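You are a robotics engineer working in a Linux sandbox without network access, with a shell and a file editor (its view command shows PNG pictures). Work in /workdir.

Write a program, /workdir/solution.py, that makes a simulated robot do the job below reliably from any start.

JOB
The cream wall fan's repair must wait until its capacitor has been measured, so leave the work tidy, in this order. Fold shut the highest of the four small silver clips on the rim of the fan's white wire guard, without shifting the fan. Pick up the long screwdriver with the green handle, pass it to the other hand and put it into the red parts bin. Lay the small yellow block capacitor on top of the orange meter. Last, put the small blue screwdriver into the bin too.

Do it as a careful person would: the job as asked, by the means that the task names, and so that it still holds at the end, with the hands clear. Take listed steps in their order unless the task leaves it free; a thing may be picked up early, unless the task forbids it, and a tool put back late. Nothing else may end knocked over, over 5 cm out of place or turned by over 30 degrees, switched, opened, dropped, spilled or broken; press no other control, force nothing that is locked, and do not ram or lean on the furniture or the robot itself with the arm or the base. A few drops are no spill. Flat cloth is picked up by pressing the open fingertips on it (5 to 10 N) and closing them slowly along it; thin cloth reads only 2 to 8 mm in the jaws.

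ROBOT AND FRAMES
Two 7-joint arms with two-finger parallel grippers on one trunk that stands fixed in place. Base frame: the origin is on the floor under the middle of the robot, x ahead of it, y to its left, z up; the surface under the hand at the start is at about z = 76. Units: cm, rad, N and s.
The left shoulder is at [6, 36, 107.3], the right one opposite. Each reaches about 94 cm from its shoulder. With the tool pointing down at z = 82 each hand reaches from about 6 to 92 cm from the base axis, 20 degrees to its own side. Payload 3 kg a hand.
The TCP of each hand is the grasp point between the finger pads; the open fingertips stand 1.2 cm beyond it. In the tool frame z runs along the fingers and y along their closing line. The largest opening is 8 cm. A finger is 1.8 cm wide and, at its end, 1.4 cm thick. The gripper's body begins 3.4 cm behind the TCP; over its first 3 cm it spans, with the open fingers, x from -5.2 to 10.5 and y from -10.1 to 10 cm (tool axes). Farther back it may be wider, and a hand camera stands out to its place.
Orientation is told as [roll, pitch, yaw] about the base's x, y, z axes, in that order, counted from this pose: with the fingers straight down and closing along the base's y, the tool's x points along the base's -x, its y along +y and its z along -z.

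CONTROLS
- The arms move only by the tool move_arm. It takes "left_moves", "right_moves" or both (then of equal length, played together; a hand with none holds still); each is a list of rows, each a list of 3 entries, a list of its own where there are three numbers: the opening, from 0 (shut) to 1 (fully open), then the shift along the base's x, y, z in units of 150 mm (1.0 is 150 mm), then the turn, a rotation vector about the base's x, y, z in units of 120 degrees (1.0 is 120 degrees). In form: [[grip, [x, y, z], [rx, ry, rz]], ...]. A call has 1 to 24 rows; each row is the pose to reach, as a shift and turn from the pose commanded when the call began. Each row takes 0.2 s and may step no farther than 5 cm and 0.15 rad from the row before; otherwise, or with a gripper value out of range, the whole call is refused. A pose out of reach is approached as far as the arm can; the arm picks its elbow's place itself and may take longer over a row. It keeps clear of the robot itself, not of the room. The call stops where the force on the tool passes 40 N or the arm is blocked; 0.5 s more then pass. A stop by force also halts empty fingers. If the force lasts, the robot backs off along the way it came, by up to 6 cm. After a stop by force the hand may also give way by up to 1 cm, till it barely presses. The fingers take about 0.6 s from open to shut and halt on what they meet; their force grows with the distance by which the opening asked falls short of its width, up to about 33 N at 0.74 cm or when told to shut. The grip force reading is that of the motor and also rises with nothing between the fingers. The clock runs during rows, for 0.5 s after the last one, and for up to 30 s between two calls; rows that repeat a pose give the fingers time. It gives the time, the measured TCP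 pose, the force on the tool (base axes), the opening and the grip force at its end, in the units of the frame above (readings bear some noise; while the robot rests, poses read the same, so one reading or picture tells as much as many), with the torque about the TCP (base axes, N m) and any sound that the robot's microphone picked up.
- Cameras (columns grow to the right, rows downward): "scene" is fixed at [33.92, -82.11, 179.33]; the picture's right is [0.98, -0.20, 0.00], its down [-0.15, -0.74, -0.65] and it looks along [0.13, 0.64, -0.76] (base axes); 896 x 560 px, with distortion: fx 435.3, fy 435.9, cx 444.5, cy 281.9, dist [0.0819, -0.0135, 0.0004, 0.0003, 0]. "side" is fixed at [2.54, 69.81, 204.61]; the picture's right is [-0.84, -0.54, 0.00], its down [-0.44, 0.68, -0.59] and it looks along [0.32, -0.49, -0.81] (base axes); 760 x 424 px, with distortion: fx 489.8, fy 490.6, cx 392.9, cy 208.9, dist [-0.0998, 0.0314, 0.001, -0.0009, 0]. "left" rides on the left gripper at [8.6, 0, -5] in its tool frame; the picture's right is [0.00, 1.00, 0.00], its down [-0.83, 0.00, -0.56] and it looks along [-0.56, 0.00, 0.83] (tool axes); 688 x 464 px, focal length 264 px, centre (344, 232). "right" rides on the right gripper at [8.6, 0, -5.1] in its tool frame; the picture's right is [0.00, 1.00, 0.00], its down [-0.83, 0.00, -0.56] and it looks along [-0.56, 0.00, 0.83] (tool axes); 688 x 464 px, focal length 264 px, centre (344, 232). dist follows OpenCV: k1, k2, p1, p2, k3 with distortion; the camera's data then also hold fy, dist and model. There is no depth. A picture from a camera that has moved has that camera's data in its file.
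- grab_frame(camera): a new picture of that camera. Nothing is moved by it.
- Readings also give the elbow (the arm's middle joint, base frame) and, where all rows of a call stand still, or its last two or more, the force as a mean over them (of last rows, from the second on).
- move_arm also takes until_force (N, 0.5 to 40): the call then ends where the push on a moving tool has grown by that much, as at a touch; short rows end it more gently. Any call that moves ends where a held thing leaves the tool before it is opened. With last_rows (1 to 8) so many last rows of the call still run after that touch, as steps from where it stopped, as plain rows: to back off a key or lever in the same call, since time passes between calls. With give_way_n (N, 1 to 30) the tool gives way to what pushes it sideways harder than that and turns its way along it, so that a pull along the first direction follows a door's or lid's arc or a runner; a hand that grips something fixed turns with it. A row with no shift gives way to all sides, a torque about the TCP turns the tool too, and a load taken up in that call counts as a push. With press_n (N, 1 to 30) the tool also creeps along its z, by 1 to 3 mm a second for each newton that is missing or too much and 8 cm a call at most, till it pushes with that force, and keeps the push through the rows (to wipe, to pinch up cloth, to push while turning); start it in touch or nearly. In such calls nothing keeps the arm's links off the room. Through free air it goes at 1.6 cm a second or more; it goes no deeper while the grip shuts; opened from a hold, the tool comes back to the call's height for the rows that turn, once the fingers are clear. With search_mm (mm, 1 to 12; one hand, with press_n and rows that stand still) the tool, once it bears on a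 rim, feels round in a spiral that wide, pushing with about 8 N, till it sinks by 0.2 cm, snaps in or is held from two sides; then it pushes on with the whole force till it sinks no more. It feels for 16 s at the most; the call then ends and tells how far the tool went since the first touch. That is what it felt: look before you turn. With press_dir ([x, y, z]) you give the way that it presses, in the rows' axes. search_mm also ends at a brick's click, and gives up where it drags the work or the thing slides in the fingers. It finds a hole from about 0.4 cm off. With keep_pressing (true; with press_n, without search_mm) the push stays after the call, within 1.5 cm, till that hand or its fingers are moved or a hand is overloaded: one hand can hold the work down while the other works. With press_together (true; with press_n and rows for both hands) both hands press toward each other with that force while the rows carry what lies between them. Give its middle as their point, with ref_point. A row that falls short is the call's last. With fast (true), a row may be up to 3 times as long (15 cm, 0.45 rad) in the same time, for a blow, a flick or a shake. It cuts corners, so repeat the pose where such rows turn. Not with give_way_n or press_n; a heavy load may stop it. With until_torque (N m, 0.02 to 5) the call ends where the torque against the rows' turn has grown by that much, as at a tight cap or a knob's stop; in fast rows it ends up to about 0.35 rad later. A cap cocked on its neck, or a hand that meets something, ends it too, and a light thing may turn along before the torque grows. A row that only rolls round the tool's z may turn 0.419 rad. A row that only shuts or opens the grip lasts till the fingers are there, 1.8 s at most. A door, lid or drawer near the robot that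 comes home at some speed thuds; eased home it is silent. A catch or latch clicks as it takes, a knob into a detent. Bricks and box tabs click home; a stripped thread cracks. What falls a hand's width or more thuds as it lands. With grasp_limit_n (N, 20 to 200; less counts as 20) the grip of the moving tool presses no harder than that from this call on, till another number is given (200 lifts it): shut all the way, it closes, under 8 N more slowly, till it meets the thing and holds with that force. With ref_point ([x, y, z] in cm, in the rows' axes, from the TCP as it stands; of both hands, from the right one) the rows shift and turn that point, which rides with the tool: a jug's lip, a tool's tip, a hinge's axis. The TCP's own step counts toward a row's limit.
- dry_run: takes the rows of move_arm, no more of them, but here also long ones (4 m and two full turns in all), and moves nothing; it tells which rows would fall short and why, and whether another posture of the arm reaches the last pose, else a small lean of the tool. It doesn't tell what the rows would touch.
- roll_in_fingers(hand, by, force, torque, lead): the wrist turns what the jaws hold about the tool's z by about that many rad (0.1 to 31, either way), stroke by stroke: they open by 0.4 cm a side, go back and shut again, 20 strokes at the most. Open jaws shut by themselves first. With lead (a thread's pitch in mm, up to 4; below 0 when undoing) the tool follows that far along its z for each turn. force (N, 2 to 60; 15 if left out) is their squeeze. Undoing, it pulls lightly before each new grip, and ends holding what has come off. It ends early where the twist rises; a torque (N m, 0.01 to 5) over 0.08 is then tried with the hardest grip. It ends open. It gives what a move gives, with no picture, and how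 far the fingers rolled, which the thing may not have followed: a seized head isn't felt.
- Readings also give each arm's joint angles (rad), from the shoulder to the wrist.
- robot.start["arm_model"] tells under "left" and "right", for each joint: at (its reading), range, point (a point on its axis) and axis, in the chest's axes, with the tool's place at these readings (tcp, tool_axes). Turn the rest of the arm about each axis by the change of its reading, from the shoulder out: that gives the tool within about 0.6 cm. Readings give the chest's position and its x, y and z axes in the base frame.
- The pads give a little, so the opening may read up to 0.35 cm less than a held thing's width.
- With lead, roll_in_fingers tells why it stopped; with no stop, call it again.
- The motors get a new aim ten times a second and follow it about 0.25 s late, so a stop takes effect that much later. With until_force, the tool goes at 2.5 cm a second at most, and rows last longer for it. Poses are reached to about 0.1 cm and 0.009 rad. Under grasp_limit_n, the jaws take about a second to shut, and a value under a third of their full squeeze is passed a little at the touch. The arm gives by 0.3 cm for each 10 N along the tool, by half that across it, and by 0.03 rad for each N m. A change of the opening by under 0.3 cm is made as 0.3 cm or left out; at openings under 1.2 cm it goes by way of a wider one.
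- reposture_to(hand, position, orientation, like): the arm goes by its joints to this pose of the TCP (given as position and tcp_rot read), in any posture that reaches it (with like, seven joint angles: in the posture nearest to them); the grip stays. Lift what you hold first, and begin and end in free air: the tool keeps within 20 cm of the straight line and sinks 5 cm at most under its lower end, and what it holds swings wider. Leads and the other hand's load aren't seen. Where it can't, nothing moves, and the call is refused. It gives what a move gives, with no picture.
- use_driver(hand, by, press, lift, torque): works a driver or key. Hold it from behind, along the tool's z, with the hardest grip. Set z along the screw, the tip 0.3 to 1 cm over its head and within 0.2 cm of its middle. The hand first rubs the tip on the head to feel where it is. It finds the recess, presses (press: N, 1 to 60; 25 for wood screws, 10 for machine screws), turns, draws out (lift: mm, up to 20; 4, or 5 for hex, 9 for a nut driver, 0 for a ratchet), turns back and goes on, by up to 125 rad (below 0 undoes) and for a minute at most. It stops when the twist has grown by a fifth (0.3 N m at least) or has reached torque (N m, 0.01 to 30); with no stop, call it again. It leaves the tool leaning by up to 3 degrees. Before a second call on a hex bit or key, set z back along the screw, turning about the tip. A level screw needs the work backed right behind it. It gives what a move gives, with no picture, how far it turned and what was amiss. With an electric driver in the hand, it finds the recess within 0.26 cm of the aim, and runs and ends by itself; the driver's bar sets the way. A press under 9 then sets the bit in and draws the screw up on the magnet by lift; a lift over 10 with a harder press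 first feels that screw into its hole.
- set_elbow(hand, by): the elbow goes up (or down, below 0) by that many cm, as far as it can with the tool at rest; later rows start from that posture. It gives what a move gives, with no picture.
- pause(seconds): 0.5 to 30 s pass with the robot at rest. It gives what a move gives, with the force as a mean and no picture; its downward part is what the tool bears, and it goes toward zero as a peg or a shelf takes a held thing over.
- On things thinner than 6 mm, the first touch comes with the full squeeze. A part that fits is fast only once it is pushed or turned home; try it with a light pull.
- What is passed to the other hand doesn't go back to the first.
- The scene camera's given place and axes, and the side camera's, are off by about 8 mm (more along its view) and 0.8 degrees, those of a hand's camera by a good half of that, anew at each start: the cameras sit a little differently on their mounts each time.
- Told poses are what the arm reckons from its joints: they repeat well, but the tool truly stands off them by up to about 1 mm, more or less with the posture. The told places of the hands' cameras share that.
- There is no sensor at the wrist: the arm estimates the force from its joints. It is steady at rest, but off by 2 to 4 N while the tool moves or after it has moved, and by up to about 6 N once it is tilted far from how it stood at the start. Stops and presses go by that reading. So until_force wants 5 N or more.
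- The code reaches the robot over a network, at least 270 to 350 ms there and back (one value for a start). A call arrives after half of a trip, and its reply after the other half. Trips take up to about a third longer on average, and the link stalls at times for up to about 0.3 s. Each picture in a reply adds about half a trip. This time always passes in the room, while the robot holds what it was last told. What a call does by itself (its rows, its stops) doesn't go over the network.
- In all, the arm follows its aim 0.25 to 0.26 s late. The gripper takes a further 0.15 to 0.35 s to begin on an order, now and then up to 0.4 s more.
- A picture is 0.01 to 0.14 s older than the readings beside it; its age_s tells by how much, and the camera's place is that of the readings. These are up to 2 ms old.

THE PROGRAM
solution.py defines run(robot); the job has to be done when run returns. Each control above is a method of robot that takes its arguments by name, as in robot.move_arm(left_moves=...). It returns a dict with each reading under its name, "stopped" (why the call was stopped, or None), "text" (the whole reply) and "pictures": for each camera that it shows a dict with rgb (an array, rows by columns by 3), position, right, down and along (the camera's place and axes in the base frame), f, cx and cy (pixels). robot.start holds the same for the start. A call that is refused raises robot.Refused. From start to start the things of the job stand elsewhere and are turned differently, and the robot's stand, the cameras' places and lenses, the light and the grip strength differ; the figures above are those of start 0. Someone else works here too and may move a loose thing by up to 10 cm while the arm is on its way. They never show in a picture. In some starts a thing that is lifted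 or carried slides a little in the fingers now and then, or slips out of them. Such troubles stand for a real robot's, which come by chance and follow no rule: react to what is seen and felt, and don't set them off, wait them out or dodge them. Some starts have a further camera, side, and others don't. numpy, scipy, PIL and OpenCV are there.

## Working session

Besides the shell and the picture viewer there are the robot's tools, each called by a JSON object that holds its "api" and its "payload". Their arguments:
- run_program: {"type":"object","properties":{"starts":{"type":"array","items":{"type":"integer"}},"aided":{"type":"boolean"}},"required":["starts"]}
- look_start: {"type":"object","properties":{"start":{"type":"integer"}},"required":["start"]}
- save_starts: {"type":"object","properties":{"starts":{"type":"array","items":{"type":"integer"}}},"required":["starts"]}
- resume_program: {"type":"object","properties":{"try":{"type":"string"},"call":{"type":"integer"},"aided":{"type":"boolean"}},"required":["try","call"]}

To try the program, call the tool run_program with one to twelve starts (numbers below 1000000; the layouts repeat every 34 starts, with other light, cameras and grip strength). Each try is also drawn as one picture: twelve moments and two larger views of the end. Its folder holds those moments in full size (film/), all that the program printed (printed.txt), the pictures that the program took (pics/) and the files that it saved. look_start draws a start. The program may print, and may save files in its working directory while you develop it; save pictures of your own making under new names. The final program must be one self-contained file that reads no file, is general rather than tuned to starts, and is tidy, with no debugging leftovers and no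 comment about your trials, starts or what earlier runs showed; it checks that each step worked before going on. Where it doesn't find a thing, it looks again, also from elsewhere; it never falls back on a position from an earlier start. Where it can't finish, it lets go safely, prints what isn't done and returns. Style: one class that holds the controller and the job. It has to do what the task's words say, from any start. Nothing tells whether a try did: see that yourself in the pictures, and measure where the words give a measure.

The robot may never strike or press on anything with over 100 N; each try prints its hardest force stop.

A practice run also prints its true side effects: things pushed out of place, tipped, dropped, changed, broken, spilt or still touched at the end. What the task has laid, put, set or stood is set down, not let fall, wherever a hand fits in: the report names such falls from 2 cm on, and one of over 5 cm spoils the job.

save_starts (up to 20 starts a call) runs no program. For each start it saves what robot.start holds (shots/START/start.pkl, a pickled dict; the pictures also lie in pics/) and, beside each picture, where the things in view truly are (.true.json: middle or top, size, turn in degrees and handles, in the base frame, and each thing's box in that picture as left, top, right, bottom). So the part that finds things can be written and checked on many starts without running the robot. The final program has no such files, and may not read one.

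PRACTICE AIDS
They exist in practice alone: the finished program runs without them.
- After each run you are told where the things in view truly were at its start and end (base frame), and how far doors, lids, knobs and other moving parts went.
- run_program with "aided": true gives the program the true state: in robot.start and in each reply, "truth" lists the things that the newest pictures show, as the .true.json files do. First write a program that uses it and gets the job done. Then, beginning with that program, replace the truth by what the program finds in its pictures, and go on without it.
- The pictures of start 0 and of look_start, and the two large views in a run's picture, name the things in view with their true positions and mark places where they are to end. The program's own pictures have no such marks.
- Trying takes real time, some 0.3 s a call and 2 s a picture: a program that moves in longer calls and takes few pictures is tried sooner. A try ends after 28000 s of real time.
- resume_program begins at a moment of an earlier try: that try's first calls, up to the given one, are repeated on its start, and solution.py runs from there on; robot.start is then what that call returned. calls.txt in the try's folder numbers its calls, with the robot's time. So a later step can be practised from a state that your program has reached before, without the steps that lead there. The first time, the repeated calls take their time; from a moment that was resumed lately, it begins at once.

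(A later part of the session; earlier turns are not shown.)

```bash
cd /workdir && cat src/head.py src/geom.py
```

```text
"""Leave the fan repair tidy: shut the top guard clip, hand the green screwdriver over and put it in
the bin, lay the capacitor on the meter, put the blue screwdriver in the bin.

Lengths are in cm and angles in degrees unless they are joint angles. A place is (x, y, z, yaw): where
a thing's own origin rests and how it is turned. Everything is found with the two hand cameras.
"""
from contextlib import suppress
from itertools import combinations, product
from types import SimpleNamespace

import cv2
import numpy as np
from scipy.optimize import least_squares, minimize
from scipy.spatial.transform import Rotation

X, Y, UP = np.eye(3)
SIDE = {"left": 1, "right": -1}
OTHER = {"left": "right", "right": "left"}
TOOL_DOWN = np.diag([-1.0, 1.0, -1.0])
BENCH = 76.0
CAMERA_IN_TOOL = np.array([8.6, 0.0, -5.05])
SIGHT = np.array([-0.342, 0.0, 0.94])
PAD_CORNER = np.array([0.9, 0.86, -0.365])
HOVER = 14.0
OPEN_BENCH = np.array([52.0, 8.0, BENCH])
PARKING = np.array([30.0, 78.0, 124.0])
MOST_ROWS = 24

# The hand as boxes in the tool frame: (x0, x1, y0, y1, z0, z1).
HAND_BOXES = [(-2, 2, -10.2, 10.2, -11, -3.4), (-5.2, -2.8, -1.8, 1.8, -8.5, -4.6),
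              (8.0, 11.0, -1.4, 1.4, -8.3, -5.1), (3, 8, -0.6, 0.6, -10, -8),
              (-4.5, 4.5, -4.5, 4.5, -16, -11), (-3.2, 3.2, -10, 10, -16, -11)]
# Spheres that cover the forearm (back from the wrist, to its side) and the gripper (tool frame).
FOREARM = [(0, 0), (0, 7), (10, 6), (19, 2), (28, 0), (37, 0)]
GRIPPER = [(0, -7, -8), (0, 7, -8), (6, 0, -7), (0, 0, -16)]
LINK_RADIUS = 6.0

# The fan in its own frame, whose origin lies on the bench under the middle of the guard's rim.
RIM_CENTRE = np.array([0.0, 0.0, 17.21])
RIM_RADIUS = 18.93
FAN_HEIGHT = 35.0
FAN_AXIS = np.array([0.859, 0.0, 0.512])
CLIP_HINGE = np.array([-7.52, 11.96, 29.69])
CLIP_RADIAL = np.array([-0.397, 0.632, 0.666])
FAN_BODY = [(-6.4, 0, 13.2, 7.5), (-10.3, 0, 10.9, 7.5), (-14.6, 0, 8.4, 7), (-18.5, -1, 7, 6.5),
            (-11, 0, 17, 6), (-15, -1, 13, 6), (-11, -12, 11, 5), (-15.6, -19.8, 5.5, 6), (-12.8, -24.9, 9, 6),
            (-10, -30, 13, 6), (-15.1, -18.9, 12, 6), (-12, -26, 16, 6)]

# The other things as boxes in their own frames. A screwdriver's x runs from its handle to its tip.
SOLIDS = {"bin": (-7.5, 7.5, -11.75, 11.75, 0, 12.5), "meter": (-5, 5, -9, 9, 0, 4.6),
          "capacitor": (-2.3, 2.3, -1, 1, 0, 1.8), "green": (-9.8, 9.3, -1.25, 1.25, 0, 2.5),
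          "blue": (-4.6, 4.5, -0.85, 0.85, 0, 1.7), "spare": (-2.3, 2.3, -1, 1, 0, 1.8)}
FLOORS = {"bin": 0.7, "meter": 3.6, "bench": 0.0}

# The screwdrivers' handles as (x, radius), and the fan's cream parts as pairs of balls (x, y, z, radius).
HANDLES = {"green": [(-9.55, 0.45), (-9.25, 0.9), (-8.5, 1.25), (-4.1, 1.25), (-3.1, 0.9), (-2.3, 0.88),
                     (-1.5, 1.1), (-0.55, 1.05), (-0.35, 0.7)],
           "blue": [(-4.45, 0.4), (-4.2, 0.68), (-3.6, 0.85), (-1.6, 0.87), (-0.8, 0.62), (-0.3, 0.78),
                    (0.35, 0.75), (0.5, 0.5)]}
FAN_SHELL = [[(-11.2, 1.2, 18.5, 4.4), (-18, -1.8, 9.2, 5.5)], [(-11.8, -1.5, 16.8, 5.1), (-15, -3, 6.8, 4.4)],
             [(-7.8, -11.5, 13, 1.9), (-13.8, -15.2, 12, 3.4)], [(-16.5, -11.8, 10.5, 0.9), (-13.5, -28, 17.8, 1.9)]]
# The bin's walls and floor, and the grey and white fields on the meter, as boxes.
BIN_WALLS = [(-7.5, -7.15, -11.75, 11.75, 0, 12.5), (7.15, 7.5, -11.75, 11.75, 0, 12.5),
             (-7.5, 7.5, 10.45, 11.75, 0, 12.5), (-7.5, 7.5, -11.75, 11.75, 0, 6.5)]
METER_FIELDS = [(-4.6, 4.6, 1.65, 8.65, 3.6, 3.9), (-3.5, 3.5, -0.4, 0.9, 3.6, 3.6), (-3.2, 2.2, -5.4, -0.9, 3.6, 4)]

# A pixel has a thing's colour if all tests are positive. r, g and b are shares of the brightest channel.
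COLOURS = {
    "bin": lambda r, g, b, top: [20 * (r - g - 0.15), 25 * (0.26 * (r - b) - (g - b))],
    "meter": lambda r, g, b, top: [12 * (channel - 0.66) for channel in (r, g, b)],
    "capacitor": lambda r, g, b, top: [16 * (g - b - 0.6 * (r - b)), 10 * (g - b - 0.28), 10 * (r - g + 0.08)],
    "green": lambda r, g, b, top: [7 * (g - r - 0.17), 12 * (g - b - 0.06)],
    "blue": lambda r, g, b, top: [9 * (b - r - 0.06), 12 * (b - g + 0.04), 12 * (g - r + 0.01)],
    "fan": lambda r, g, b, top: [np.maximum(25 * (g - b - 0.05), (top - 240) / 15), (top - 125) / 25,
                                 12 * (b - 0.5), 25 * (0.07 - r + g)],
    "spare": lambda r, g, b, top: [12 * (channel - 0.66) for channel in (r, g, b)]}

# The turns by which a thing's outline looks nearly the same.
LOOKALIKE_TURNS = {"bin": [0, 90, 180, 270], "meter": [0, 180], "green": [0, 180], "blue": [0, 180]}

# Ways to take a thing. A side is the hand's yaw on it, the spot along it, its width there, the opening and a
# penalty. The first pitch is preferred, and the fingertips stay a gap above the bench. A makeshift grasp only
# serves to lay the thing down somewhere else.
GRASPS = {
    "green": dict(sides=[(180, -5.5, 2.37, 5.5, 0), (180, -6.5, 2.37, 5.5, 0.4), (180, -7.5, 2.37, 5.5, 0.8)],
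                  pitches=(30, 20, 40, 10), gap=0.5),
    "shaft": dict(sides=[(0, 7.1, 0.46, 4, 0)], pitches=(33, 42), gap=0.2),
    "capacitor": dict(sides=[(0, 0, 1.94, 4.5, 0), (180, 0, 1.94, 4.5, 0), (90, 0, 4.6, 6.5, 1.5),
                             (270, 0, 4.6, 6.5, 1.5)],
                      pitches=(0, 15, 30, 45, -15, -30), gap=0.55),
    "blue": dict(sides=[(0, -3.1, 1.57, 4.6, 0), (180, 3.0, 0.21, 3.6, 1.2)], pitches=(15, 5, 25), gap=0.2),
    "makeshift green": dict(sides=[(yaw, *side) for yaw in (0, 180) for side in
                                   ((-7.5, 2.37, 5.5, 0.5), (-5, 2.37, 5.5, 0), (-2.4, 2.1, 5, 0.5),
                                    (2.5, 0.46, 4, 1), (7.1, 0.46, 4, 2))],
                            pitches=(20, 0, 40, 50, -15), gap=0.4),
    "makeshift blue": dict(sides=[(yaw, *side) for yaw in (0, 180) for side in
                                  ((-3.1, 1.57, 4.6, 0), (-1.4, 1.57, 4.6, 0.2), (3.0, 0.21, 3.6, 1.2))],
                           pitches=(5, 25, 45, -10, -25), gap=0.2)}
GRASPS["makeshift capacitor"] = GRASPS["capacitor"]

GOALS = {"green": "bin", "capacitor": "meter", "blue": "bin"}

# Looks, as (line of sight, the left hand's yaw, distance): over the whole bench, and at its front part.
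OVERVIEW = [((0.5, 0, -0.86), 0, 66), ((0.2, 0, -0.98), -165, 60)]
SURVEY = [((0.34, 0, -0.94), 0, 46), ((-0.28, -0.2, -0.94), 35, 36), ((0, 0, -1), -20, 44),
          ((0.34, 0, -0.94), -90, 36), ((0, -0.34, -0.94), -165, 36)]
# The y at which the left and the right hand look for the fan, and the x and y at which lost things are sought.
LOOKOUTS = [(20, -20), (45, 5), (30, -40), (60, -5)]
SEARCH = (40, 62, 84), (-45, -18, 9, 36, 63)
CLIP_SIGHTS = [(0, 0, -1), (0.51, 0, -0.86), (0.92, 0, -0.39), (0.4, -0.63, -0.67)]
# The x and y at which a load may be laid down for a while.
SPARE_SPOTS = range(46, 71, 6), range(-27, 44, 7)
# Where the hands may meet: the screwdriver's heading and roll, its x and y, and its height over the bench.
MEETINGS = (-20, 10, 40, 70), (20, 45), range(42, 76, 8), range(-20, 30, 8), (9, 13, 18, 24)


def turn(axis, degrees):
    return Rotation.from_rotvec(np.radians(degrees) * np.asarray(axis)).as_matrix()


def tool_axes(yaw, pitch=0.0, roll=0.0):
    """Fingers down, the camera behind them as seen along yaw; pitch lifts the camera's side."""
    return Rotation.from_euler("ZYX", [yaw, pitch, roll], degrees=True).as_matrix() @ TOOL_DOWN


def placed(place, points):
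    """Points of a thing's own frame in the base frame."""
    return np.asarray(points) @ turn(UP, place[3]).T + place[:3]


def box_points(box, spacing):
    """A grid of points on the faces of a box."""
    ticks = [np.linspace(a, b, 1 + int(np.ceil((b - a) / spacing))) for a, b in np.reshape(box, (3, 2))]
    return np.array([p for p in product(*ticks) if any(v in (t[0], t[-1]) for v, t in zip(p, ticks))])


def finger_points(opening):
    """The corners of both fingers in the tool frame, at the tip, the middle and the root."""
    return np.array([[(x, side * (opening / 2 + out), z)
                      for z, thick in ((1.2, 1.4), (-1.0, 1.6), (-3.4, 2.7))
                      for x in (-0.9, 0.9) for out in (0, thick)] for side in (-1, 1)])


def hold(name, way, side=0, pitch=0):
    """How a thing lies in the tool frame once it is taken in one of the ways of GRASPS."""
    (yaw, along, width, _, _), gap = GRASPS[way]["sides"][side], GRASPS[way]["gap"]
    axes = tool_axes(yaw, GRASPS[way]["pitches"][pitch])
    tcp = along * X + SOLIDS[name][5] / 2 * UP - 0.5 * axes[:, 2]
    tcp[2] = max(tcp[2], gap - (finger_points(0) @ axes.T)[..., 2].min())
    return SimpleNamespace(name=name, axes=axes.T, origin=-tcp @ axes, width=width)


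def tool_poses(load, places):
    """The tool's positions and axes that have its load lie at each of some places."""
    places = np.array(places, float)
    rots = Rotation.from_rotvec(np.outer(places[:, 3], UP), degrees=True).as_matrix() @ load.axes.T
    return places[:, :3] - rots @ load.origin, rots


def finger_hulls(opening):
    """The fingers and their links as the hand's camera sees them: convex bodies in the tool frame."""
    levels = ((1.3, 1.0, 0, 1.6), (-1.0, 1.0, 0, 2.0), (-3.4, 1.3, 0.2, 3.6), (-5.0, 1.6, 0.2, 5.5))
    return np.array([[(x, side * (opening / 2 + out), z) for z, half, *outs in levels[k:k + 2]
                      for x in (-half, half) for out in outs] for side in (-1, 1) for k in range(3)])


def coloured_hulls(name):
    """The parts of a thing that have its colour: convex bodies, given by their corners in its own frame."""
    if name in HANDLES:
        spokes = np.array([turn(X, angle) @ Y for angle in range(0, 360, 30)])
        rings = [radius * spokes + (x, 0, SOLIDS[name][5] / 2) for x, radius in HANDLES[name]]
        return np.concatenate([rings[:-1], rings[1:]], axis=1)
    ball = box_points((-1, 1) * 3, 1)
    ball /= np.linalg.norm(ball, axis=1, keepdims=True)
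    if name == "fan":
        return np.array([np.vstack([radius * ball + centre for *centre, radius in pair]) for pair in FAN_SHELL])
    if name in ("capacitor", "spare"):
        return np.array([np.vstack([0.4 * ball + p for p in product((-1.5, 1.5), (-0.6, 0.6), (0.4, 1.4))])])
    boxes = BIN_WALLS if name == "bin" else METER_FIELDS
    return np.array([list(product(*np.reshape(box, (3, 2)))) for box in boxes])


def draw(shape, hulls):
    """A picture of convex bodies, given by their corners in pixels: 255 on them and 0 beside them."""
    canvas = np.zeros(shape, np.uint8)
    for corners in hulls:
        cv2.fillConvexPoly(canvas, cv2.convexHull(np.int32(16 * corners)), 255, cv2.LINE_AA, 4)
    return canvas


def halo(canvas, width):
    """The band round what is drawn."""
    distance = cv2.distanceTransform(np.uint8(canvas < 128), cv2.DIST_L2, 3)
    return (distance > 1) & (distance < 1 + max(width, 1.5))


def descend(cost, start, steps):
    """The nearest minimum of a function, searched with first steps of the given sizes."""
    steps = np.array(steps, float)
    simplex = np.vstack([np.zeros(len(steps)), np.eye(len(steps))])
    found = minimize(lambda change: cost(start + change * steps), simplex[0], method="Nelder-Mead",
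                     options=dict(initial_simplex=simplex, xatol=0.03, fatol=np.inf))
    return start + found.x * steps


class Job:
    """The controller of both arms and the job that they do."""

    def __init__(self, robot):
        self.robot = robot
        self.state = robot.start
        self.arms = {hand: self.read_arm(hand) for hand in SIDE}
        self.parked = {hand: self.solve(hand, PARKING * [(1, side, 1)], TOOL_DOWN[None])[0]
                       for hand, side in SIDE.items()}
        self.opening = {hand: min(8.0, self.state[hand + "_grip_width"]) for hand in SIDE}
        self.hand_points = np.vstack([box_points(box, 2.6) for box in HAND_BOXES])
        self.mount = {hand: np.zeros(6) for hand in SIDE}
        self.tints = {hand: [np.ones(3)] for hand in SIDE}
        self.lookouts = iter(LOOKOUTS)
        self.overviews = []
        self.places = {}
        self.held = {}
        self.refused = {hand: [] for hand in SIDE}
        self.keeper = None
        self.passed = False
        self.setbacks = 0
        self.clicked = False

    # ---- kinematics

    def read_arm(self, hand):
        model = self.state["arm_model"][hand]
        chest, origin = np.array(self.state["chest axes"]).T, np.array(self.state["chest position"])
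        axes = np.array(model["axis"]) @ chest.T
        axes /= np.linalg.norm(axes, axis=1, keepdims=True)
        low, high = np.array(model["range"]).T
        return SimpleNamespace(
            at=np.array(model["at"]), low=low, high=high, axes=axes,
            points=np.array(model["point"]) @ chest.T + origin, tcp=chest @ model["tcp"] + origin,
            tool=Rotation.from_matrix(chest @ np.array(model["tool_axes"]).T).as_matrix())

    def joints(self, hand):
        return np.array([self.state[hand + "_joint angles"]])

    def pose(self, hand):
        return (np.array(self.state[hand + "_position"]),
                Rotation.from_euler("xyz", self.state[hand + "_tcp_rot"]).as_matrix() @ TOOL_DOWN)

    def chain(self, hand, q):
        """For each row of joint angles: the TCP, the tool's axes, and the joints' points and axes."""
        arm = self.arms[hand]
        rot, shift = np.tile(np.eye(3), (len(q), 1, 1)), np.zeros((len(q), 3))
        points, axes = np.empty((2, len(q), 7, 3))
        for i, change in enumerate((q - arm.at).T):
            points[:, i], axes[:, i] = rot @ arm.points[i] + shift, rot @ arm.axes[i]
            rot = rot @ Rotation.from_rotvec(np.outer(change, arm.axes[i])).as_matrix()
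            shift = points[:, i] - rot @ arm.points[i]
        return rot @ arm.tcp + shift, rot @ arm.tool, points, axes

    def solve(self, hand, p, rot, seed=None):
        """Joint angles for many poses and how strained each posture is (infinitely, if out of reach)."""
        arm = self.arms[hand]
        if seed is None:
            seeds = [np.tile([0, 0.3, 0, 1.7, 0, 1.6, wrist], (len(p), 1)) for wrist in (0.7, -2.3)]
            q, strain = map(np.array, zip(*[self.solve(hand, p, rot, s) for s in seeds]))
            best = strain.argmin(0), np.arange(len(p))
            return q[best], strain[best]
        middle, half = (arm.high + arm.low) / 2, (arm.high - arm.low) / 2
        low, high = arm.low + 0.05, arm.high - 0.05
        low[3] = 0.5
        q = np.array(seed, float)
        for step in range(40):
            tcp, tool, points, axes = self.chain(hand, q)
            error = np.hstack([(p - tcp) / 30, Rotation.from_matrix(rot @ tool.transpose(0, 2, 1)).as_rotvec()])
            jac_t = np.concatenate([np.cross(axes, tcp[:, None] - points) / 30, axes], axis=2)
            ease = -(((q - middle) / half) ** 9 + q * [0, 0, 0.25, 0, 0.02, 0, 0]) * (step < 30)
            rest = error[..., None] - jac_t.transpose(0, 2, 1) @ ease[..., None]
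            change = ease + (jac_t @ np.linalg.solve(jac_t.transpose(0, 2, 1) @ jac_t + 1e-3 * np.eye(6), rest))[..., 0]
            q = np.clip(q + change / np.maximum(1, np.abs(change).max(1, keepdims=True) / 0.4), low, high)
        elbow = 2 * np.maximum(0, 0.9 - q[:, 3]) + 4 * np.maximum(0, q[:, 3] - 2.7)
        strain = (((q - middle) / half) ** 8).sum(1) + 0.3 * q[:, 2] ** 2 + elbow
        return q, np.where(np.linalg.norm(error, axis=1) < 0.004, strain, np.inf)

    # ---- room around the arms

    def distance(self, points, skip=()):
        """How far points are from the nearest thing. A fan that has not been found may be anywhere."""
        gap = np.full(points.shape[:-1], 50.0) if "fan" in self.places else points[..., 2] - BENCH - FAN_HEIGHT
        for name, place in self.places.items():
            if name in skip:
                continue
            local = (points - place[:3]) @ turn(UP, place[3])
            if name == "fan":
                for *centre, radius in FAN_BODY:
                    gap = np.minimum(gap, np.linalg.norm(local - centre, axis=-1) - radius)
                depth = (local - RIM_CENTRE) @ FAN_AXIS
                out = np.linalg.norm(local - RIM_CENTRE - depth[..., None] * FAN_AXIS, axis=-1)
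                beyond = np.stack([out - RIM_RADIUS + 3, np.abs(depth + 1) - 1], axis=-1)
                gap = np.minimum(gap, np.linalg.norm(np.maximum(beyond, 0), axis=-1) - 3.5)
            else:
                low, high = np.reshape(SOLIDS[name], (3, 2)).T
                beyond = np.maximum(low - local, local - high)
                gap = np.minimum(gap, np.linalg.norm(np.maximum(beyond, 0), axis=-1) + np.minimum(beyond.max(-1), 0))
        return gap

    def arm_spheres(self, hand, q):
        """Centres of the spheres that cover the forearm with the wrist, the gripper, and the rest of the arm."""
        tcp, tool, joints, axes = self.chain(hand, q)
        axes[:, 4] *= np.sign(np.sum(axes[:, 4] * (joints[:, 5] - joints[:, 3]), axis=1, keepdims=True))
        shoulder, across = joints[:, 1:2], 7 * axes[:, 1:2]
        upper = np.linspace(joints[:, 1], joints[:, 3], 4, axis=1)
        return (joints[:, 5:6] - np.array(FOREARM) @ axes[:, 4:6],
                np.array(GRIPPER) @ tool.transpose(0, 2, 1) + tcp[:, None],
                np.hstack([upper + across, upper - across, shoulder - np.outer((12, 24), UP)]))

    def room(self, hand, q, opening, skip=()):
        """For each posture, the least gap between the arm, its hand or its load and what stands about.

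        What is skipped are things, the bench as far as the fingers go, or the other arm, taken as parked.
        """
        tcp, tool, _, _ = self.chain(hand, q)
        tips = finger_points(opening).reshape(-1, 3)
        if hand in self.held:
            load = self.held[hand]
            tips = np.vstack([tips, box_points(SOLIDS[load.name], 4) @ load.axes.T + load.origin])
        points = np.vstack([self.hand_points, tips]) @ tool.transpose(0, 2, 1) + tcp[:, None]
        forearm, gripper, _ = self.arm_spheres(hand, q)
        off_the_bench = len(self.hand_points) if "bench" in skip else None
        other = OTHER[hand]
        spheres = np.hstack(self.arm_spheres(other, self.parked[other] if "arm" in skip else self.joints(other)))[0]
        apart = [np.linalg.norm(own[:, :, None] - spheres, axis=-1).min(2) - LINK_RADIUS - 0.5
                 for own in (np.hstack([forearm, gripper]), points[:, len(self.hand_points):])]
        return np.hstack([self.distance(points, skip), points[:, :off_the_bench, 2] - BENCH,
                          self.distance(forearm) - LINK_RADIUS, forearm[..., 2] - BENCH - LINK_RADIUS,
                          apart[0] - LINK_RADIUS, apart[1]]).min(1)

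    def costs(self, hand, p, rot, opening, skip=(), margin=1.5, entry=HOVER * UP):
        """The postures from which poses are entered, and what speaks against each pose."""
        q, cost = self.solve(hand, p, rot)
        ok = np.isfinite(cost)
        if ok.any():
            room = self.room(hand, q[ok], opening, skip)
            q[ok], strain = self.solve(hand, (p + entry)[ok], rot[ok], q[ok])
            room = np.minimum(room, self.room(hand, q[ok], opening, skip))
            cost[ok] += strain + np.where(room > margin / 8, 6 * np.maximum(0, 1 - room / margin) ** 2, np.inf)
        cost += (np.maximum(0, -SIDE[hand] * p[:, 1] - 10) / 15) ** 2
        for posture in self.refused[hand]:
            cost[np.abs(q - posture).max(1) < 0.3] += 10
        return q, cost

    def choose(self, hand, options, opening, **limits):
        """The best of some poses, each a namespace with p, rot and a penalty; it gets its posture as q."""
        if not options:
            raise RuntimeError(f"the {hand} hand has no clear way there")
        p, rot = np.array([o.p for o in options]), np.array([o.rot for o in options])
        q, cost = self.costs(hand, p, rot, opening, **limits)
        cost += [o.penalty for o in options] + 0.03 * np.abs(q - self.joints(hand)).max(1)
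        best = cost.argmin()
        if not np.isfinite(cost[best]):
            raise RuntimeError(f"the {hand} hand has no clear way there")
        options[best].q, options[best].cost = q[best], cost[best]
        return options[best]
```

```bash
cd /workdir && cat src/steps.py
```

```text
    # ---- looking about

    def look_at(self, hand, target, distance, sight=-UP, yaws=range(0, 360, 30)):
        """Take a picture of a point, looking along the given line of sight as nearly as is easy."""
        self.park(OTHER[hand])
        options = []
        for yaw, pitch, roll in product(yaws, range(-40, 81, 20), (-40, -20, 0, 20, 40)):
            rot = tool_axes(yaw, pitch, roll)
            options.append(SimpleNamespace(p=target - rot @ (CAMERA_IN_TOOL + distance * SIGHT), rot=rot,
                                           penalty=4 * np.linalg.norm(rot @ SIGHT - sight) + 0.003 * abs(roll)))
        best = self.choose(hand, options, self.opening[hand], margin=6, entry=0 * UP)
        self.travel(hand, best.p, best.rot, best.q)
        if hand not in self.held and self.opening[hand] < 8:
            self.grip(hand, 8)
        return self.snap(hand)

    def look_round(self, hand, target, looks):
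        """The pictures of a point from those of the given looks that the hand can take."""
        views, side = [], SIDE[hand]
        for sight, yaw, distance in looks:
            with suppress(RuntimeError):
                views.append(self.look_at(hand, target, distance, np.multiply(sight, (1, side, 1)), [yaw * side]))
        return views

    def find_fan(self):
        """Look over the bench from high up, from ever new lookouts, till the pictures show the fan."""
        self.places.pop("fan", None)
        for lookout in self.lookouts:
            for hand, y in zip(SIDE, lookout):
                self.overviews += self.look_round(hand, np.array([80, y, BENCH]), OVERVIEW)
            if self.overviews and self.update("fan", self.overviews):
                return
        raise RuntimeError("the fan is nowhere to be seen")

    def survey(self):
        """Calibrate both hand cameras and find the things of the job, and the spare capacitor among them."""
        views = [self.snap(hand) for hand in SIDE]
        if "fan" not in self.places:
            self.find_fan()
        for hand in ("right", "left"):
            middle = np.array([43.0, 20.0 * SIDE[hand], BENCH])
            own = self.look_round(hand, middle, SURVEY)
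            if len(own) < 3:
                raise RuntimeError(f"the {hand} camera could not be calibrated")
            self.calibrate(hand, own, middle)
            views += own
        for name in SOLIDS:
            self.update(name, views)

    def find(self, name, hand=None):
        """Look straight down at a thing: where it is expected, and then all over the bench."""
        expected, loads = self.places.get(name, np.zeros(4))[:2], len(self.held)
        spots = sorted(product(*SEARCH), key=lambda spot: np.linalg.norm(spot - expected))
        if name in self.places:
            spots.insert(0, self.middle(name)[:2])
        for _ in range(len(spots) + 4):
            if not spots or len(self.held) < loads:
                break
            spot = spots.pop(0)
            with suppress(RuntimeError):
                view = self.look_at(hand or ("left" if spot[1] > 5 else "right"), np.append(spot, BENCH),
                                    46 if name == "bin" else 36)
                if self.update(name, [view]):
                    if np.linalg.norm(self.middle(name)[:2] - spot) < (3 if name == "bin" else 12):
                        return
                    spots.insert(0, self.middle(name)[:2])
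        raise RuntimeError(f"the {name} was not found")

    def still_there(self, name, hand):
        """Look from where the hand is. Tells whether a thing still shows where it was thought to be."""
        view, hulls = self.snap(hand), coloured_hulls(name)
        self.tinge(name, [view])
        place, score = self.fit(name, [view], self.places[name])
        before = placed(self.places[name], hulls)
        rays = before - self.camera(view)[0]
        across = np.linalg.norm(np.cross(placed(place, hulls) - before, rays), axis=-1) / np.linalg.norm(rays, axis=-1)
        return score > 0.3 and across.max() < (1.0 if name in GOALS else 1.3)

    # ---- the clip

    def find_rim(self, hand):
        """Take the fan's exact place from close looks at the rim of its guard."""
        if "fan" not in self.places:
            self.find_fan()
        place, views = self.places["fan"], []
        for sight in CLIP_SIGHTS:
            with suppress(RuntimeError):
                views.append(self.look_at(hand, placed(place, CLIP_HINGE), 20, turn(UP, place[3]) @ sight))
        place, clarity = self.fit_rim(views, place) if len(views) > 2 else (place, 0)
        if clarity < 0.7:
            del self.places["fan"]
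            raise RuntimeError("the guard's rim did not show clearly")
        self.places["fan"] = place
        return place

    def shut_clip(self):
        """Draw the shut fingertips across the rim, so that they fold the clip over till it clicks."""
        hand = "left"
        place = self.find_rim(hand)
        axis, radial = np.array([FAN_AXIS, CLIP_RADIAL]) @ turn(UP, place[3]).T
        rot = np.column_stack([-axis, np.cross(radial, axis), -radial])

        def tips_at(lead, height):
            return placed(place, CLIP_HINGE) + (lead - 0.9) * axis + (height + 1.2) * radial

        self.grip(hand, 0)
        self.go_to(hand, tips_at(-1.9, 9), rot)
        self.clicked, height = False, 0.88
        for _ in range(4):
            free = self.glide(hand, tips_at(-1.9, height), rot, step=0.5, until_force=8)
            for lead in (0.85, 1.05, 1.25):
                if free and not self.clicked:
                    free = self.glide(hand, tips_at(lead, height), rot, step=0.25, until_force=8)
            self.shift(hand, 0.6 * (radial - axis), step=0.3)
            self.glide(hand, tips_at(-1.9, 3), rot, step=1.0)
            if self.clicked:
                break
            height += -0.2 if free else 0.12
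        self.glide(hand, tips_at(-1.9, 9), rot)
        if not self.clicked:
            raise RuntimeError("the clip did not click shut")

    # ---- picking up

    def usual_grasp(self, name):
        return "shaft" if name == "green" and self.passed else name

    def plan_grasp(self, name, way, hand):
        """A hand's easiest grasp of a kind that takes a thing, and later sets it down, touching nothing else.

        The fingers may close somewhat askew, and so turn the thing, where it has the room for that.
        """
        place, sides, pitches = self.places[name], GRASPS[way]["sides"], GRASPS[way]["pitches"]
        skip = [name, "bench", "arm", *{self.support(self.middle(name))} - {"bin"}]
        skews, outline, found = (0, -12, 12, -24, 24, -35, 35), box_points(SOLIDS[name], 2), []
        for side, (_, along, _, opening, dislike) in enumerate(sides):
            skewed = [(*placed(place, along * (X - turn(UP, skew) @ X)), place[3] + skew) for skew in skews]
            gaps = [self.distance(placed(turned, outline), skip).min() for turned in np.array(skewed)]
            options = []
            for index, pitch in enumerate(pitches):
                load, penalty = hold(name, way, side, index), dislike + 0.03 * abs(pitch - pitches[0])
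                with suppress(RuntimeError):
                    if way in ("capacitor", "blue"):
                        ends = self.put_poses(load)
                        penalty += self.choose(hand, ends, opening, skip=[*skip, GOALS[name], "green"]).cost
                    options += [SimpleNamespace(p=p, rot=rot, hand=hand, opening=opening, load=load,
                                                penalty=penalty + 0.04 * abs(skew) + (skew / 25) ** 2)
                                for p, rot, skew, gap in zip(*tool_poses(load, skewed), skews, gaps)
                                if gap >= min(gaps[0], 0.1)]
            with suppress(RuntimeError):
                found.append(self.choose(hand, options, opening, skip=skip, margin=2))
        return min(found, key=lambda option: option.cost, default=None)

    def pick(self, name):
        """Pick a thing up, with whichever hand does it more easily. One that lies awkwardly is moved first."""
        hands = [self.keeper] if name == "green" and self.keeper else SIDE
        for way in (self.usual_grasp(name), "makeshift " + name):
            grasps = [grasp for grasp in (self.plan_grasp(name, way, hand) for hand in hands) if grasp]
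            if grasps:
                self.take(min(grasps, key=lambda option: option.cost))
                if way == self.usual_grasp(name):
                    return
                self.set_aside(*self.held)
                break
        else:
            self.nudge(name, hands)
        raise RuntimeError(f"the {name} had to be moved into the open first")

    def take(self, grasp):
        """Carry a planned grasp out, with a look from above and another one before the fingers close."""
        hand, name = grasp.hand, grasp.load.name
        before = self.places[name]
        if name == "blue":
            self.find("bin", hand)
        self.park(OTHER[hand])
        self.travel(hand, grasp.p + HOVER * UP, grasp.rot, grasp.q)
        if not self.update(name, [self.snap(hand)]) or self.apart(name, self.places[name], before) > 1.2:
            raise RuntimeError(f"the {name} is not where it was seen")
        place = self.places[name]
        rot = turn(UP, place[3] - before[3]) @ grasp.rot
        p = placed(place, (grasp.p - before[:3]) @ turn(UP, before[3]))
        self.grip(hand, grasp.opening)
        self.glide(hand, p + 4 * UP, rot, until_force=12)
        if not self.glide(hand, p, rot, step=0.5, until_force=8):
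            self.shift(hand, 0.3 * UP)
            place[2] += self.pose(hand)[0][2] - p[2] - 0.3
        if not self.still_there(name, hand):
            self.glide(hand, p + HOVER * UP)
            raise RuntimeError(f"the {name} is not between the fingers")
        grasp.load.width = self.close_on(grasp)
        if grasp.load.width < 0.08:
            raise RuntimeError(f"the fingers closed beside the {name}")
        self.held[hand] = grasp.load
        del self.places[name]
        if name == "green":
            self.keeper = hand
        self.shift(hand, 6 * UP, step=1.0)

    def close_on(self, grasp, retries=2):
        """Shut the fingers and return their width. Cloth that comes in too is stripped off along the thing."""
        width = self.grip(grasp.hand, 0)
        if width < grasp.load.width + 0.07 or not retries:
            return width
        self.grip(grasp.hand, width + 0.6)
        self.shift(grasp.hand, 2.5 * UP, step=1.0)
        self.shift(grasp.hand, -2.35 * UP, step=0.5, until_force=8)
        return self.close_on(grasp, retries - 1)

    def pushes(self, name):
        """Poses from which the shut fingertips can push a thing into the open, but not past the outermost things."""
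        outlines = {each: placed(place, box_points(SOLIDS[each], 1.5))
                    for each, place in self.places.items() if each in SOLIDS}
        spot, heading, edge = self.middle(name), self.places[name][3], np.vstack([*outlines.values()]).min(0) + 1
        for angle, length in product((0, 90, 180, 270), (5, 10, 22)):
            way = turn(UP, heading + angle) @ X
            contact, end = spot - ((spot - outlines[name]) @ way).max() * way, spot + length * way
            gaps = self.distance(outlines[name] + np.arange(length + 1)[:, None, None] * way, [name])
            if gaps.min() < min(gaps[0].min(), 0) - 0.07 * length or (end < edge)[:2].any():
                continue
            penalty = 0.15 * (length + np.linalg.norm(end - OPEN_BENCH)) - np.minimum(gaps[-1], 11).mean()
            for yaw, pitch in product(range(0, 360, 10), (0, 25, 44, 52, -25)):
                rot = tool_axes(heading + yaw, pitch)
                fingers = finger_points(0)[:, :8] @ rot.T
                tip = np.append(fingers[:, :4, :2].mean((0, 1)), fingers[..., 2].min() - 0.45)
                lead = ((fingers - tip) @ way).max() + 0.3
                yield SimpleNamespace(p=contact - tip - lead * way, rot=rot, push=min(length, 12) * way,
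                                      penalty=penalty)

    def nudge(self, name, hands):
        """Push a thing that cannot be taken, if possible with one of the hands that are to take it."""
        found, skip = [], [name, "bench", "arm"]
        for hand in SIDE:
            options = list(self.pushes(name))
            with suppress(RuntimeError):
                best = self.choose(hand, options, 0, skip=skip)
                found.append((best.cost + 3 * (hand not in hands), hand, best))
        if not found:
            raise RuntimeError(f"the {name} lies where no hand gets at it")
        _, hand, best = min(found)
        self.park(OTHER[hand])
        self.travel(hand, best.p + HOVER * UP, best.rot, best.q)
        self.grip(hand, 0)
        if not self.glide(hand, best.p, best.rot, step=0.5, until_force=8):
            self.shift(hand, 0.3 * UP)
        self.shift(hand, best.push, step=0.4, until_force=8)
        self.shift(hand, HOVER * UP - 0.1 * best.push)

    def hand_over(self, giver):
        """One hand holds the green screwdriver out, and the other takes it by the shaft."""
        taker, load, side = OTHER[giver], self.held[giver], -SIDE[giver]
        (_, along, _, opening, _), = GRASPS["shaft"]["sides"]
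        spot, upright = np.array([along, 0, SOLIDS["green"][5] / 2]), tool_axes(0, GRASPS["shaft"]["pitches"][0])
        take_axes = turn(X, -90 * side) @ upright
        take_tcp = spot - 0.5 * take_axes[:, 2]
        self.park(taker)
        self.check_load(giver)
        heading, roll, x, y, height = np.array(list(product(*MEETINGS))).T
        axes = Rotation.from_euler("ZX", side * np.column_stack([heading, roll]), degrees=True).as_matrix()
        origin, here = np.column_stack([x, side * y, BENCH + height]), self.pose(giver)[0]
        give_rot, take_rot = axes @ load.axes.T, axes @ take_axes
        give_p, take_p = origin - give_rot @ load.origin, origin + axes @ take_tcp
        give_q, give_cost = self.costs(giver, give_p, give_rot, 5.5, margin=5)
        take_q, take_cost = self.costs(taker, take_p, take_rot, opening, ["arm"], 5, -9 * take_rot[:, :, 2])
        beneath = np.hstack([np.linspace(here, origin, 8, axis=1), np.linspace(give_p, take_p, 3, axis=1)])
        beneath[..., 2] = BENCH + 1
        cost = (give_cost + take_cost + 0.1 * height + 0.02 * np.linalg.norm(give_p - here, axis=1)
                + 0.25 * np.maximum(0, 8 - self.distance(beneath, ["spare", "blue", "capacitor"]).min(1)))
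        best = cost.argmin()
        if not np.isfinite(cost[best]):
            raise RuntimeError("there is no room for passing the screwdriver")
        self.travel(giver, give_p[best], give_rot[best], give_q[best])
        way_out = -9 * take_rot[best][:, 2]
        self.travel(taker, take_p[best] + way_out, take_rot[best], take_q[best])
        self.grip(taker, 5)
        self.check_load(giver, taker)
        p, rot = self.pose(giver)
        axes = rot @ load.axes
        arrived = self.glide(taker, p + rot @ load.origin + axes @ take_tcp, axes @ take_axes, 1.0, until_force=8)
        if not arrived or not 0.08 < self.grip(taker, 0) < 1:
            self.grip(taker, 5)
            self.shift(taker, way_out)
            raise RuntimeError(f"the {taker} hand did not get hold of the shaft")
        self.held[taker] = SimpleNamespace(name="green", axes=upright.T, origin=0.5 * UP - spot @ upright,
                                           width=self.state[taker + "_grip_width"])
        self.keeper, self.passed = taker, True
        self.release(giver, -9 * rot[:, 2])
        del self.places["green"]

    # ---- putting down

    def put_poses(self, load):
        """The tool's poses for setting a load down at its goal."""
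        place = self.places[GOALS[load.name]]
        if load.name == "capacitor":
            rots = [(turn(UP, place[3] + yaw + skew) @ load.axes.T, skew) for yaw in (0, 180) for skew in (0, -15, 15)]
            return [SimpleNamespace(p=placed(place, [0, 0.35, FLOORS["meter"]]) - rot @ load.origin, rot=rot,
                                    penalty=0.2 * abs(skew)) for rot, skew in rots]
        if load.name == "green":
            butt = tool_axes(0) @ (load.origin + load.axes @ [SOLIDS["green"][0], 0, SOLIDS["green"][5] / 2])
            along, height = min(6.5, -8.5 - butt[0]), max(9.5, -butt[2])
            return [SimpleNamespace(p=placed(place, turn(UP, yaw + skew) @ [along, 0, height]),
                                    rot=tool_axes(place[3] + yaw + skew), penalty=(skew / 14) ** 2)
                    for yaw in (90, -90) for skew in (0, -12, 12, -24, 24)]
        return [SimpleNamespace(p=placed(place, [-4.45 * way, -2.3, 3.8]), penalty=0,
                                rot=tool_axes(place[3] + 90 - 90 * way, 33, -8 * way)) for way in (1, -1)]

    def underside(self, hand, p, rot):
        """The height of a load's lowest point, with the hand at a pose."""
        load = self.held[hand]
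        corners = np.vstack([*coloured_hulls(load.name), (SOLIDS[load.name][1], 0, SOLIDS[load.name][5] / 2)])
        return ((corners @ load.axes.T + load.origin) @ rot.T + p)[:, 2].min()

    def put(self, hand):
        """Carry the load to the bin or the meter, lower it till it is down, and let go."""
        self.park(OTHER[hand])
        load = self.held[hand]
        goal = GOALS[load.name]
        for _ in range(4):
            options = self.put_poses(load)
            rise = (BENCH + SOLIDS[goal][5] + 3.3 - self.underside(hand, options[0].p, options[0].rot)) * UP
            best = self.choose(hand, options, load.width + 1.6, skip=[goal, "bench", "green"], margin=2, entry=rise)
            self.travel(hand, best.p + rise, best.rot, best.q)
            if load.name == "green" and not self.check_load(hand):
                continue
            if self.still_there(goal, hand):
                if goal == "meter":
                    allowed = 1.5 if self.lower(hand, best.p, best.rot) else -np.inf
                else:
                    allowed = 3.3
                    if not self.glide(hand, best.p, best.rot, step=0.5, until_force=7):
                        self.shift(hand, 0.1 * UP)
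                if self.underside(hand, *self.pose(hand)) - BENCH - FLOORS[goal] < allowed:
                    self.release(hand, rise + 2 * UP)
                    return
                self.glide(hand, best.p + rise)
            self.find(goal, hand)
        raise RuntimeError(f"the {load.name} could not be set down at the {goal}")

    def set_aside(self, hand):
        """Lay the load down on a free part of the bench, where the usual grasp can take it again."""
        self.park(OTHER[hand])
        load, limits = self.held[hand], dict(opening=6, skip=["bench"], margin=5)
        places = list(product(*SPARE_SPOTS, [BENCH], range(0, 360, 30)))
        _, later = self.costs(hand, *tool_poses(hold(load.name, self.usual_grasp(load.name)), places), **limits)
        options = [SimpleNamespace(p=p, rot=rot, penalty=min(cost, 20) + 0.04 * np.linalg.norm(p - OPEN_BENCH))
                   for p, rot, cost in zip(*tool_poses(load, places), later)]
        best = self.choose(hand, options, **limits)
        self.travel(hand, best.p + 8 * UP, best.rot, best.q)
        self.lower(hand, best.p, best.rot)
        self.release(hand, HOVER * UP)

    # ---- the job

    def bring(self, name):
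        """Take a thing to its goal, and look whether it lies there. A load that fails twice is taken anew."""
        goal = GOALS[name]
        self.setbacks = self.setbacks + 1 if self.held else 0
        if self.setbacks > 1:
            self.set_aside(*self.held)
        if not self.held:
            if goal not in self.places:
                self.find(goal)
            self.find(name)
            if self.support(self.middle(name)) != goal:
                self.pick(name)
        if self.held:
            if name == "green" and not self.passed:
                self.hand_over(*self.held)
            hand, = self.held
            self.put(hand)
            view = self.look_at(hand, self.places[goal][:3], 42)
            if not (self.update(goal, [view]) and self.update(name, [view])):
                raise RuntimeError(f"the {name} was not seen at the {goal}")
        if self.support(self.middle(name)) != goal:
            raise RuntimeError(f"the {name} lies beside the {goal}")
        if name == "green" and not self.passed:
            raise RuntimeError("it lies in the bin but has not been passed over")

    def attempt(self, title, action, *arguments, tries=3):
        """Try an action a few times, but not on and on against the same trouble. Tells whether it worked."""
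        troubles = []
        for _ in range(tries):
            try:
                action(*arguments)
                return True
            except (RuntimeError, self.robot.Refused) as trouble:
                print(f"Trying to {title}: {trouble}.")
                troubles.append(str(trouble))
                if troubles.count(troubles[-1]) > 4:
                    break
        return False

    def run(self):
        steps = [("find the things", 3, self.survey), ("shut the clip", 4, self.shut_clip),
                 ("pass the green screwdriver over and put it in the bin", 12, self.bring, "green"),
                 ("lay the capacitor on the meter", 12, self.bring, "capacitor"),
                 ("put the blue screwdriver in the bin", 12, self.bring, "blue")]
        while steps:
            title, tries, *action = steps[0]
            if not self.attempt(title, *action, tries=tries):
                break
            steps.pop(0)
        for hand in list(self.held):
            self.attempt("lay the load down", self.set_aside, hand)
        for hand in sorted(SIDE, key=lambda hand: self.pose(hand)[0][2], reverse=True):
            self.attempt("take the hands clear", self.park, hand)
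        print("Not done: " + "; ".join(title for title, *_ in steps) + "." if steps else "All done.")


def run(robot):
    Job(robot).run()
```

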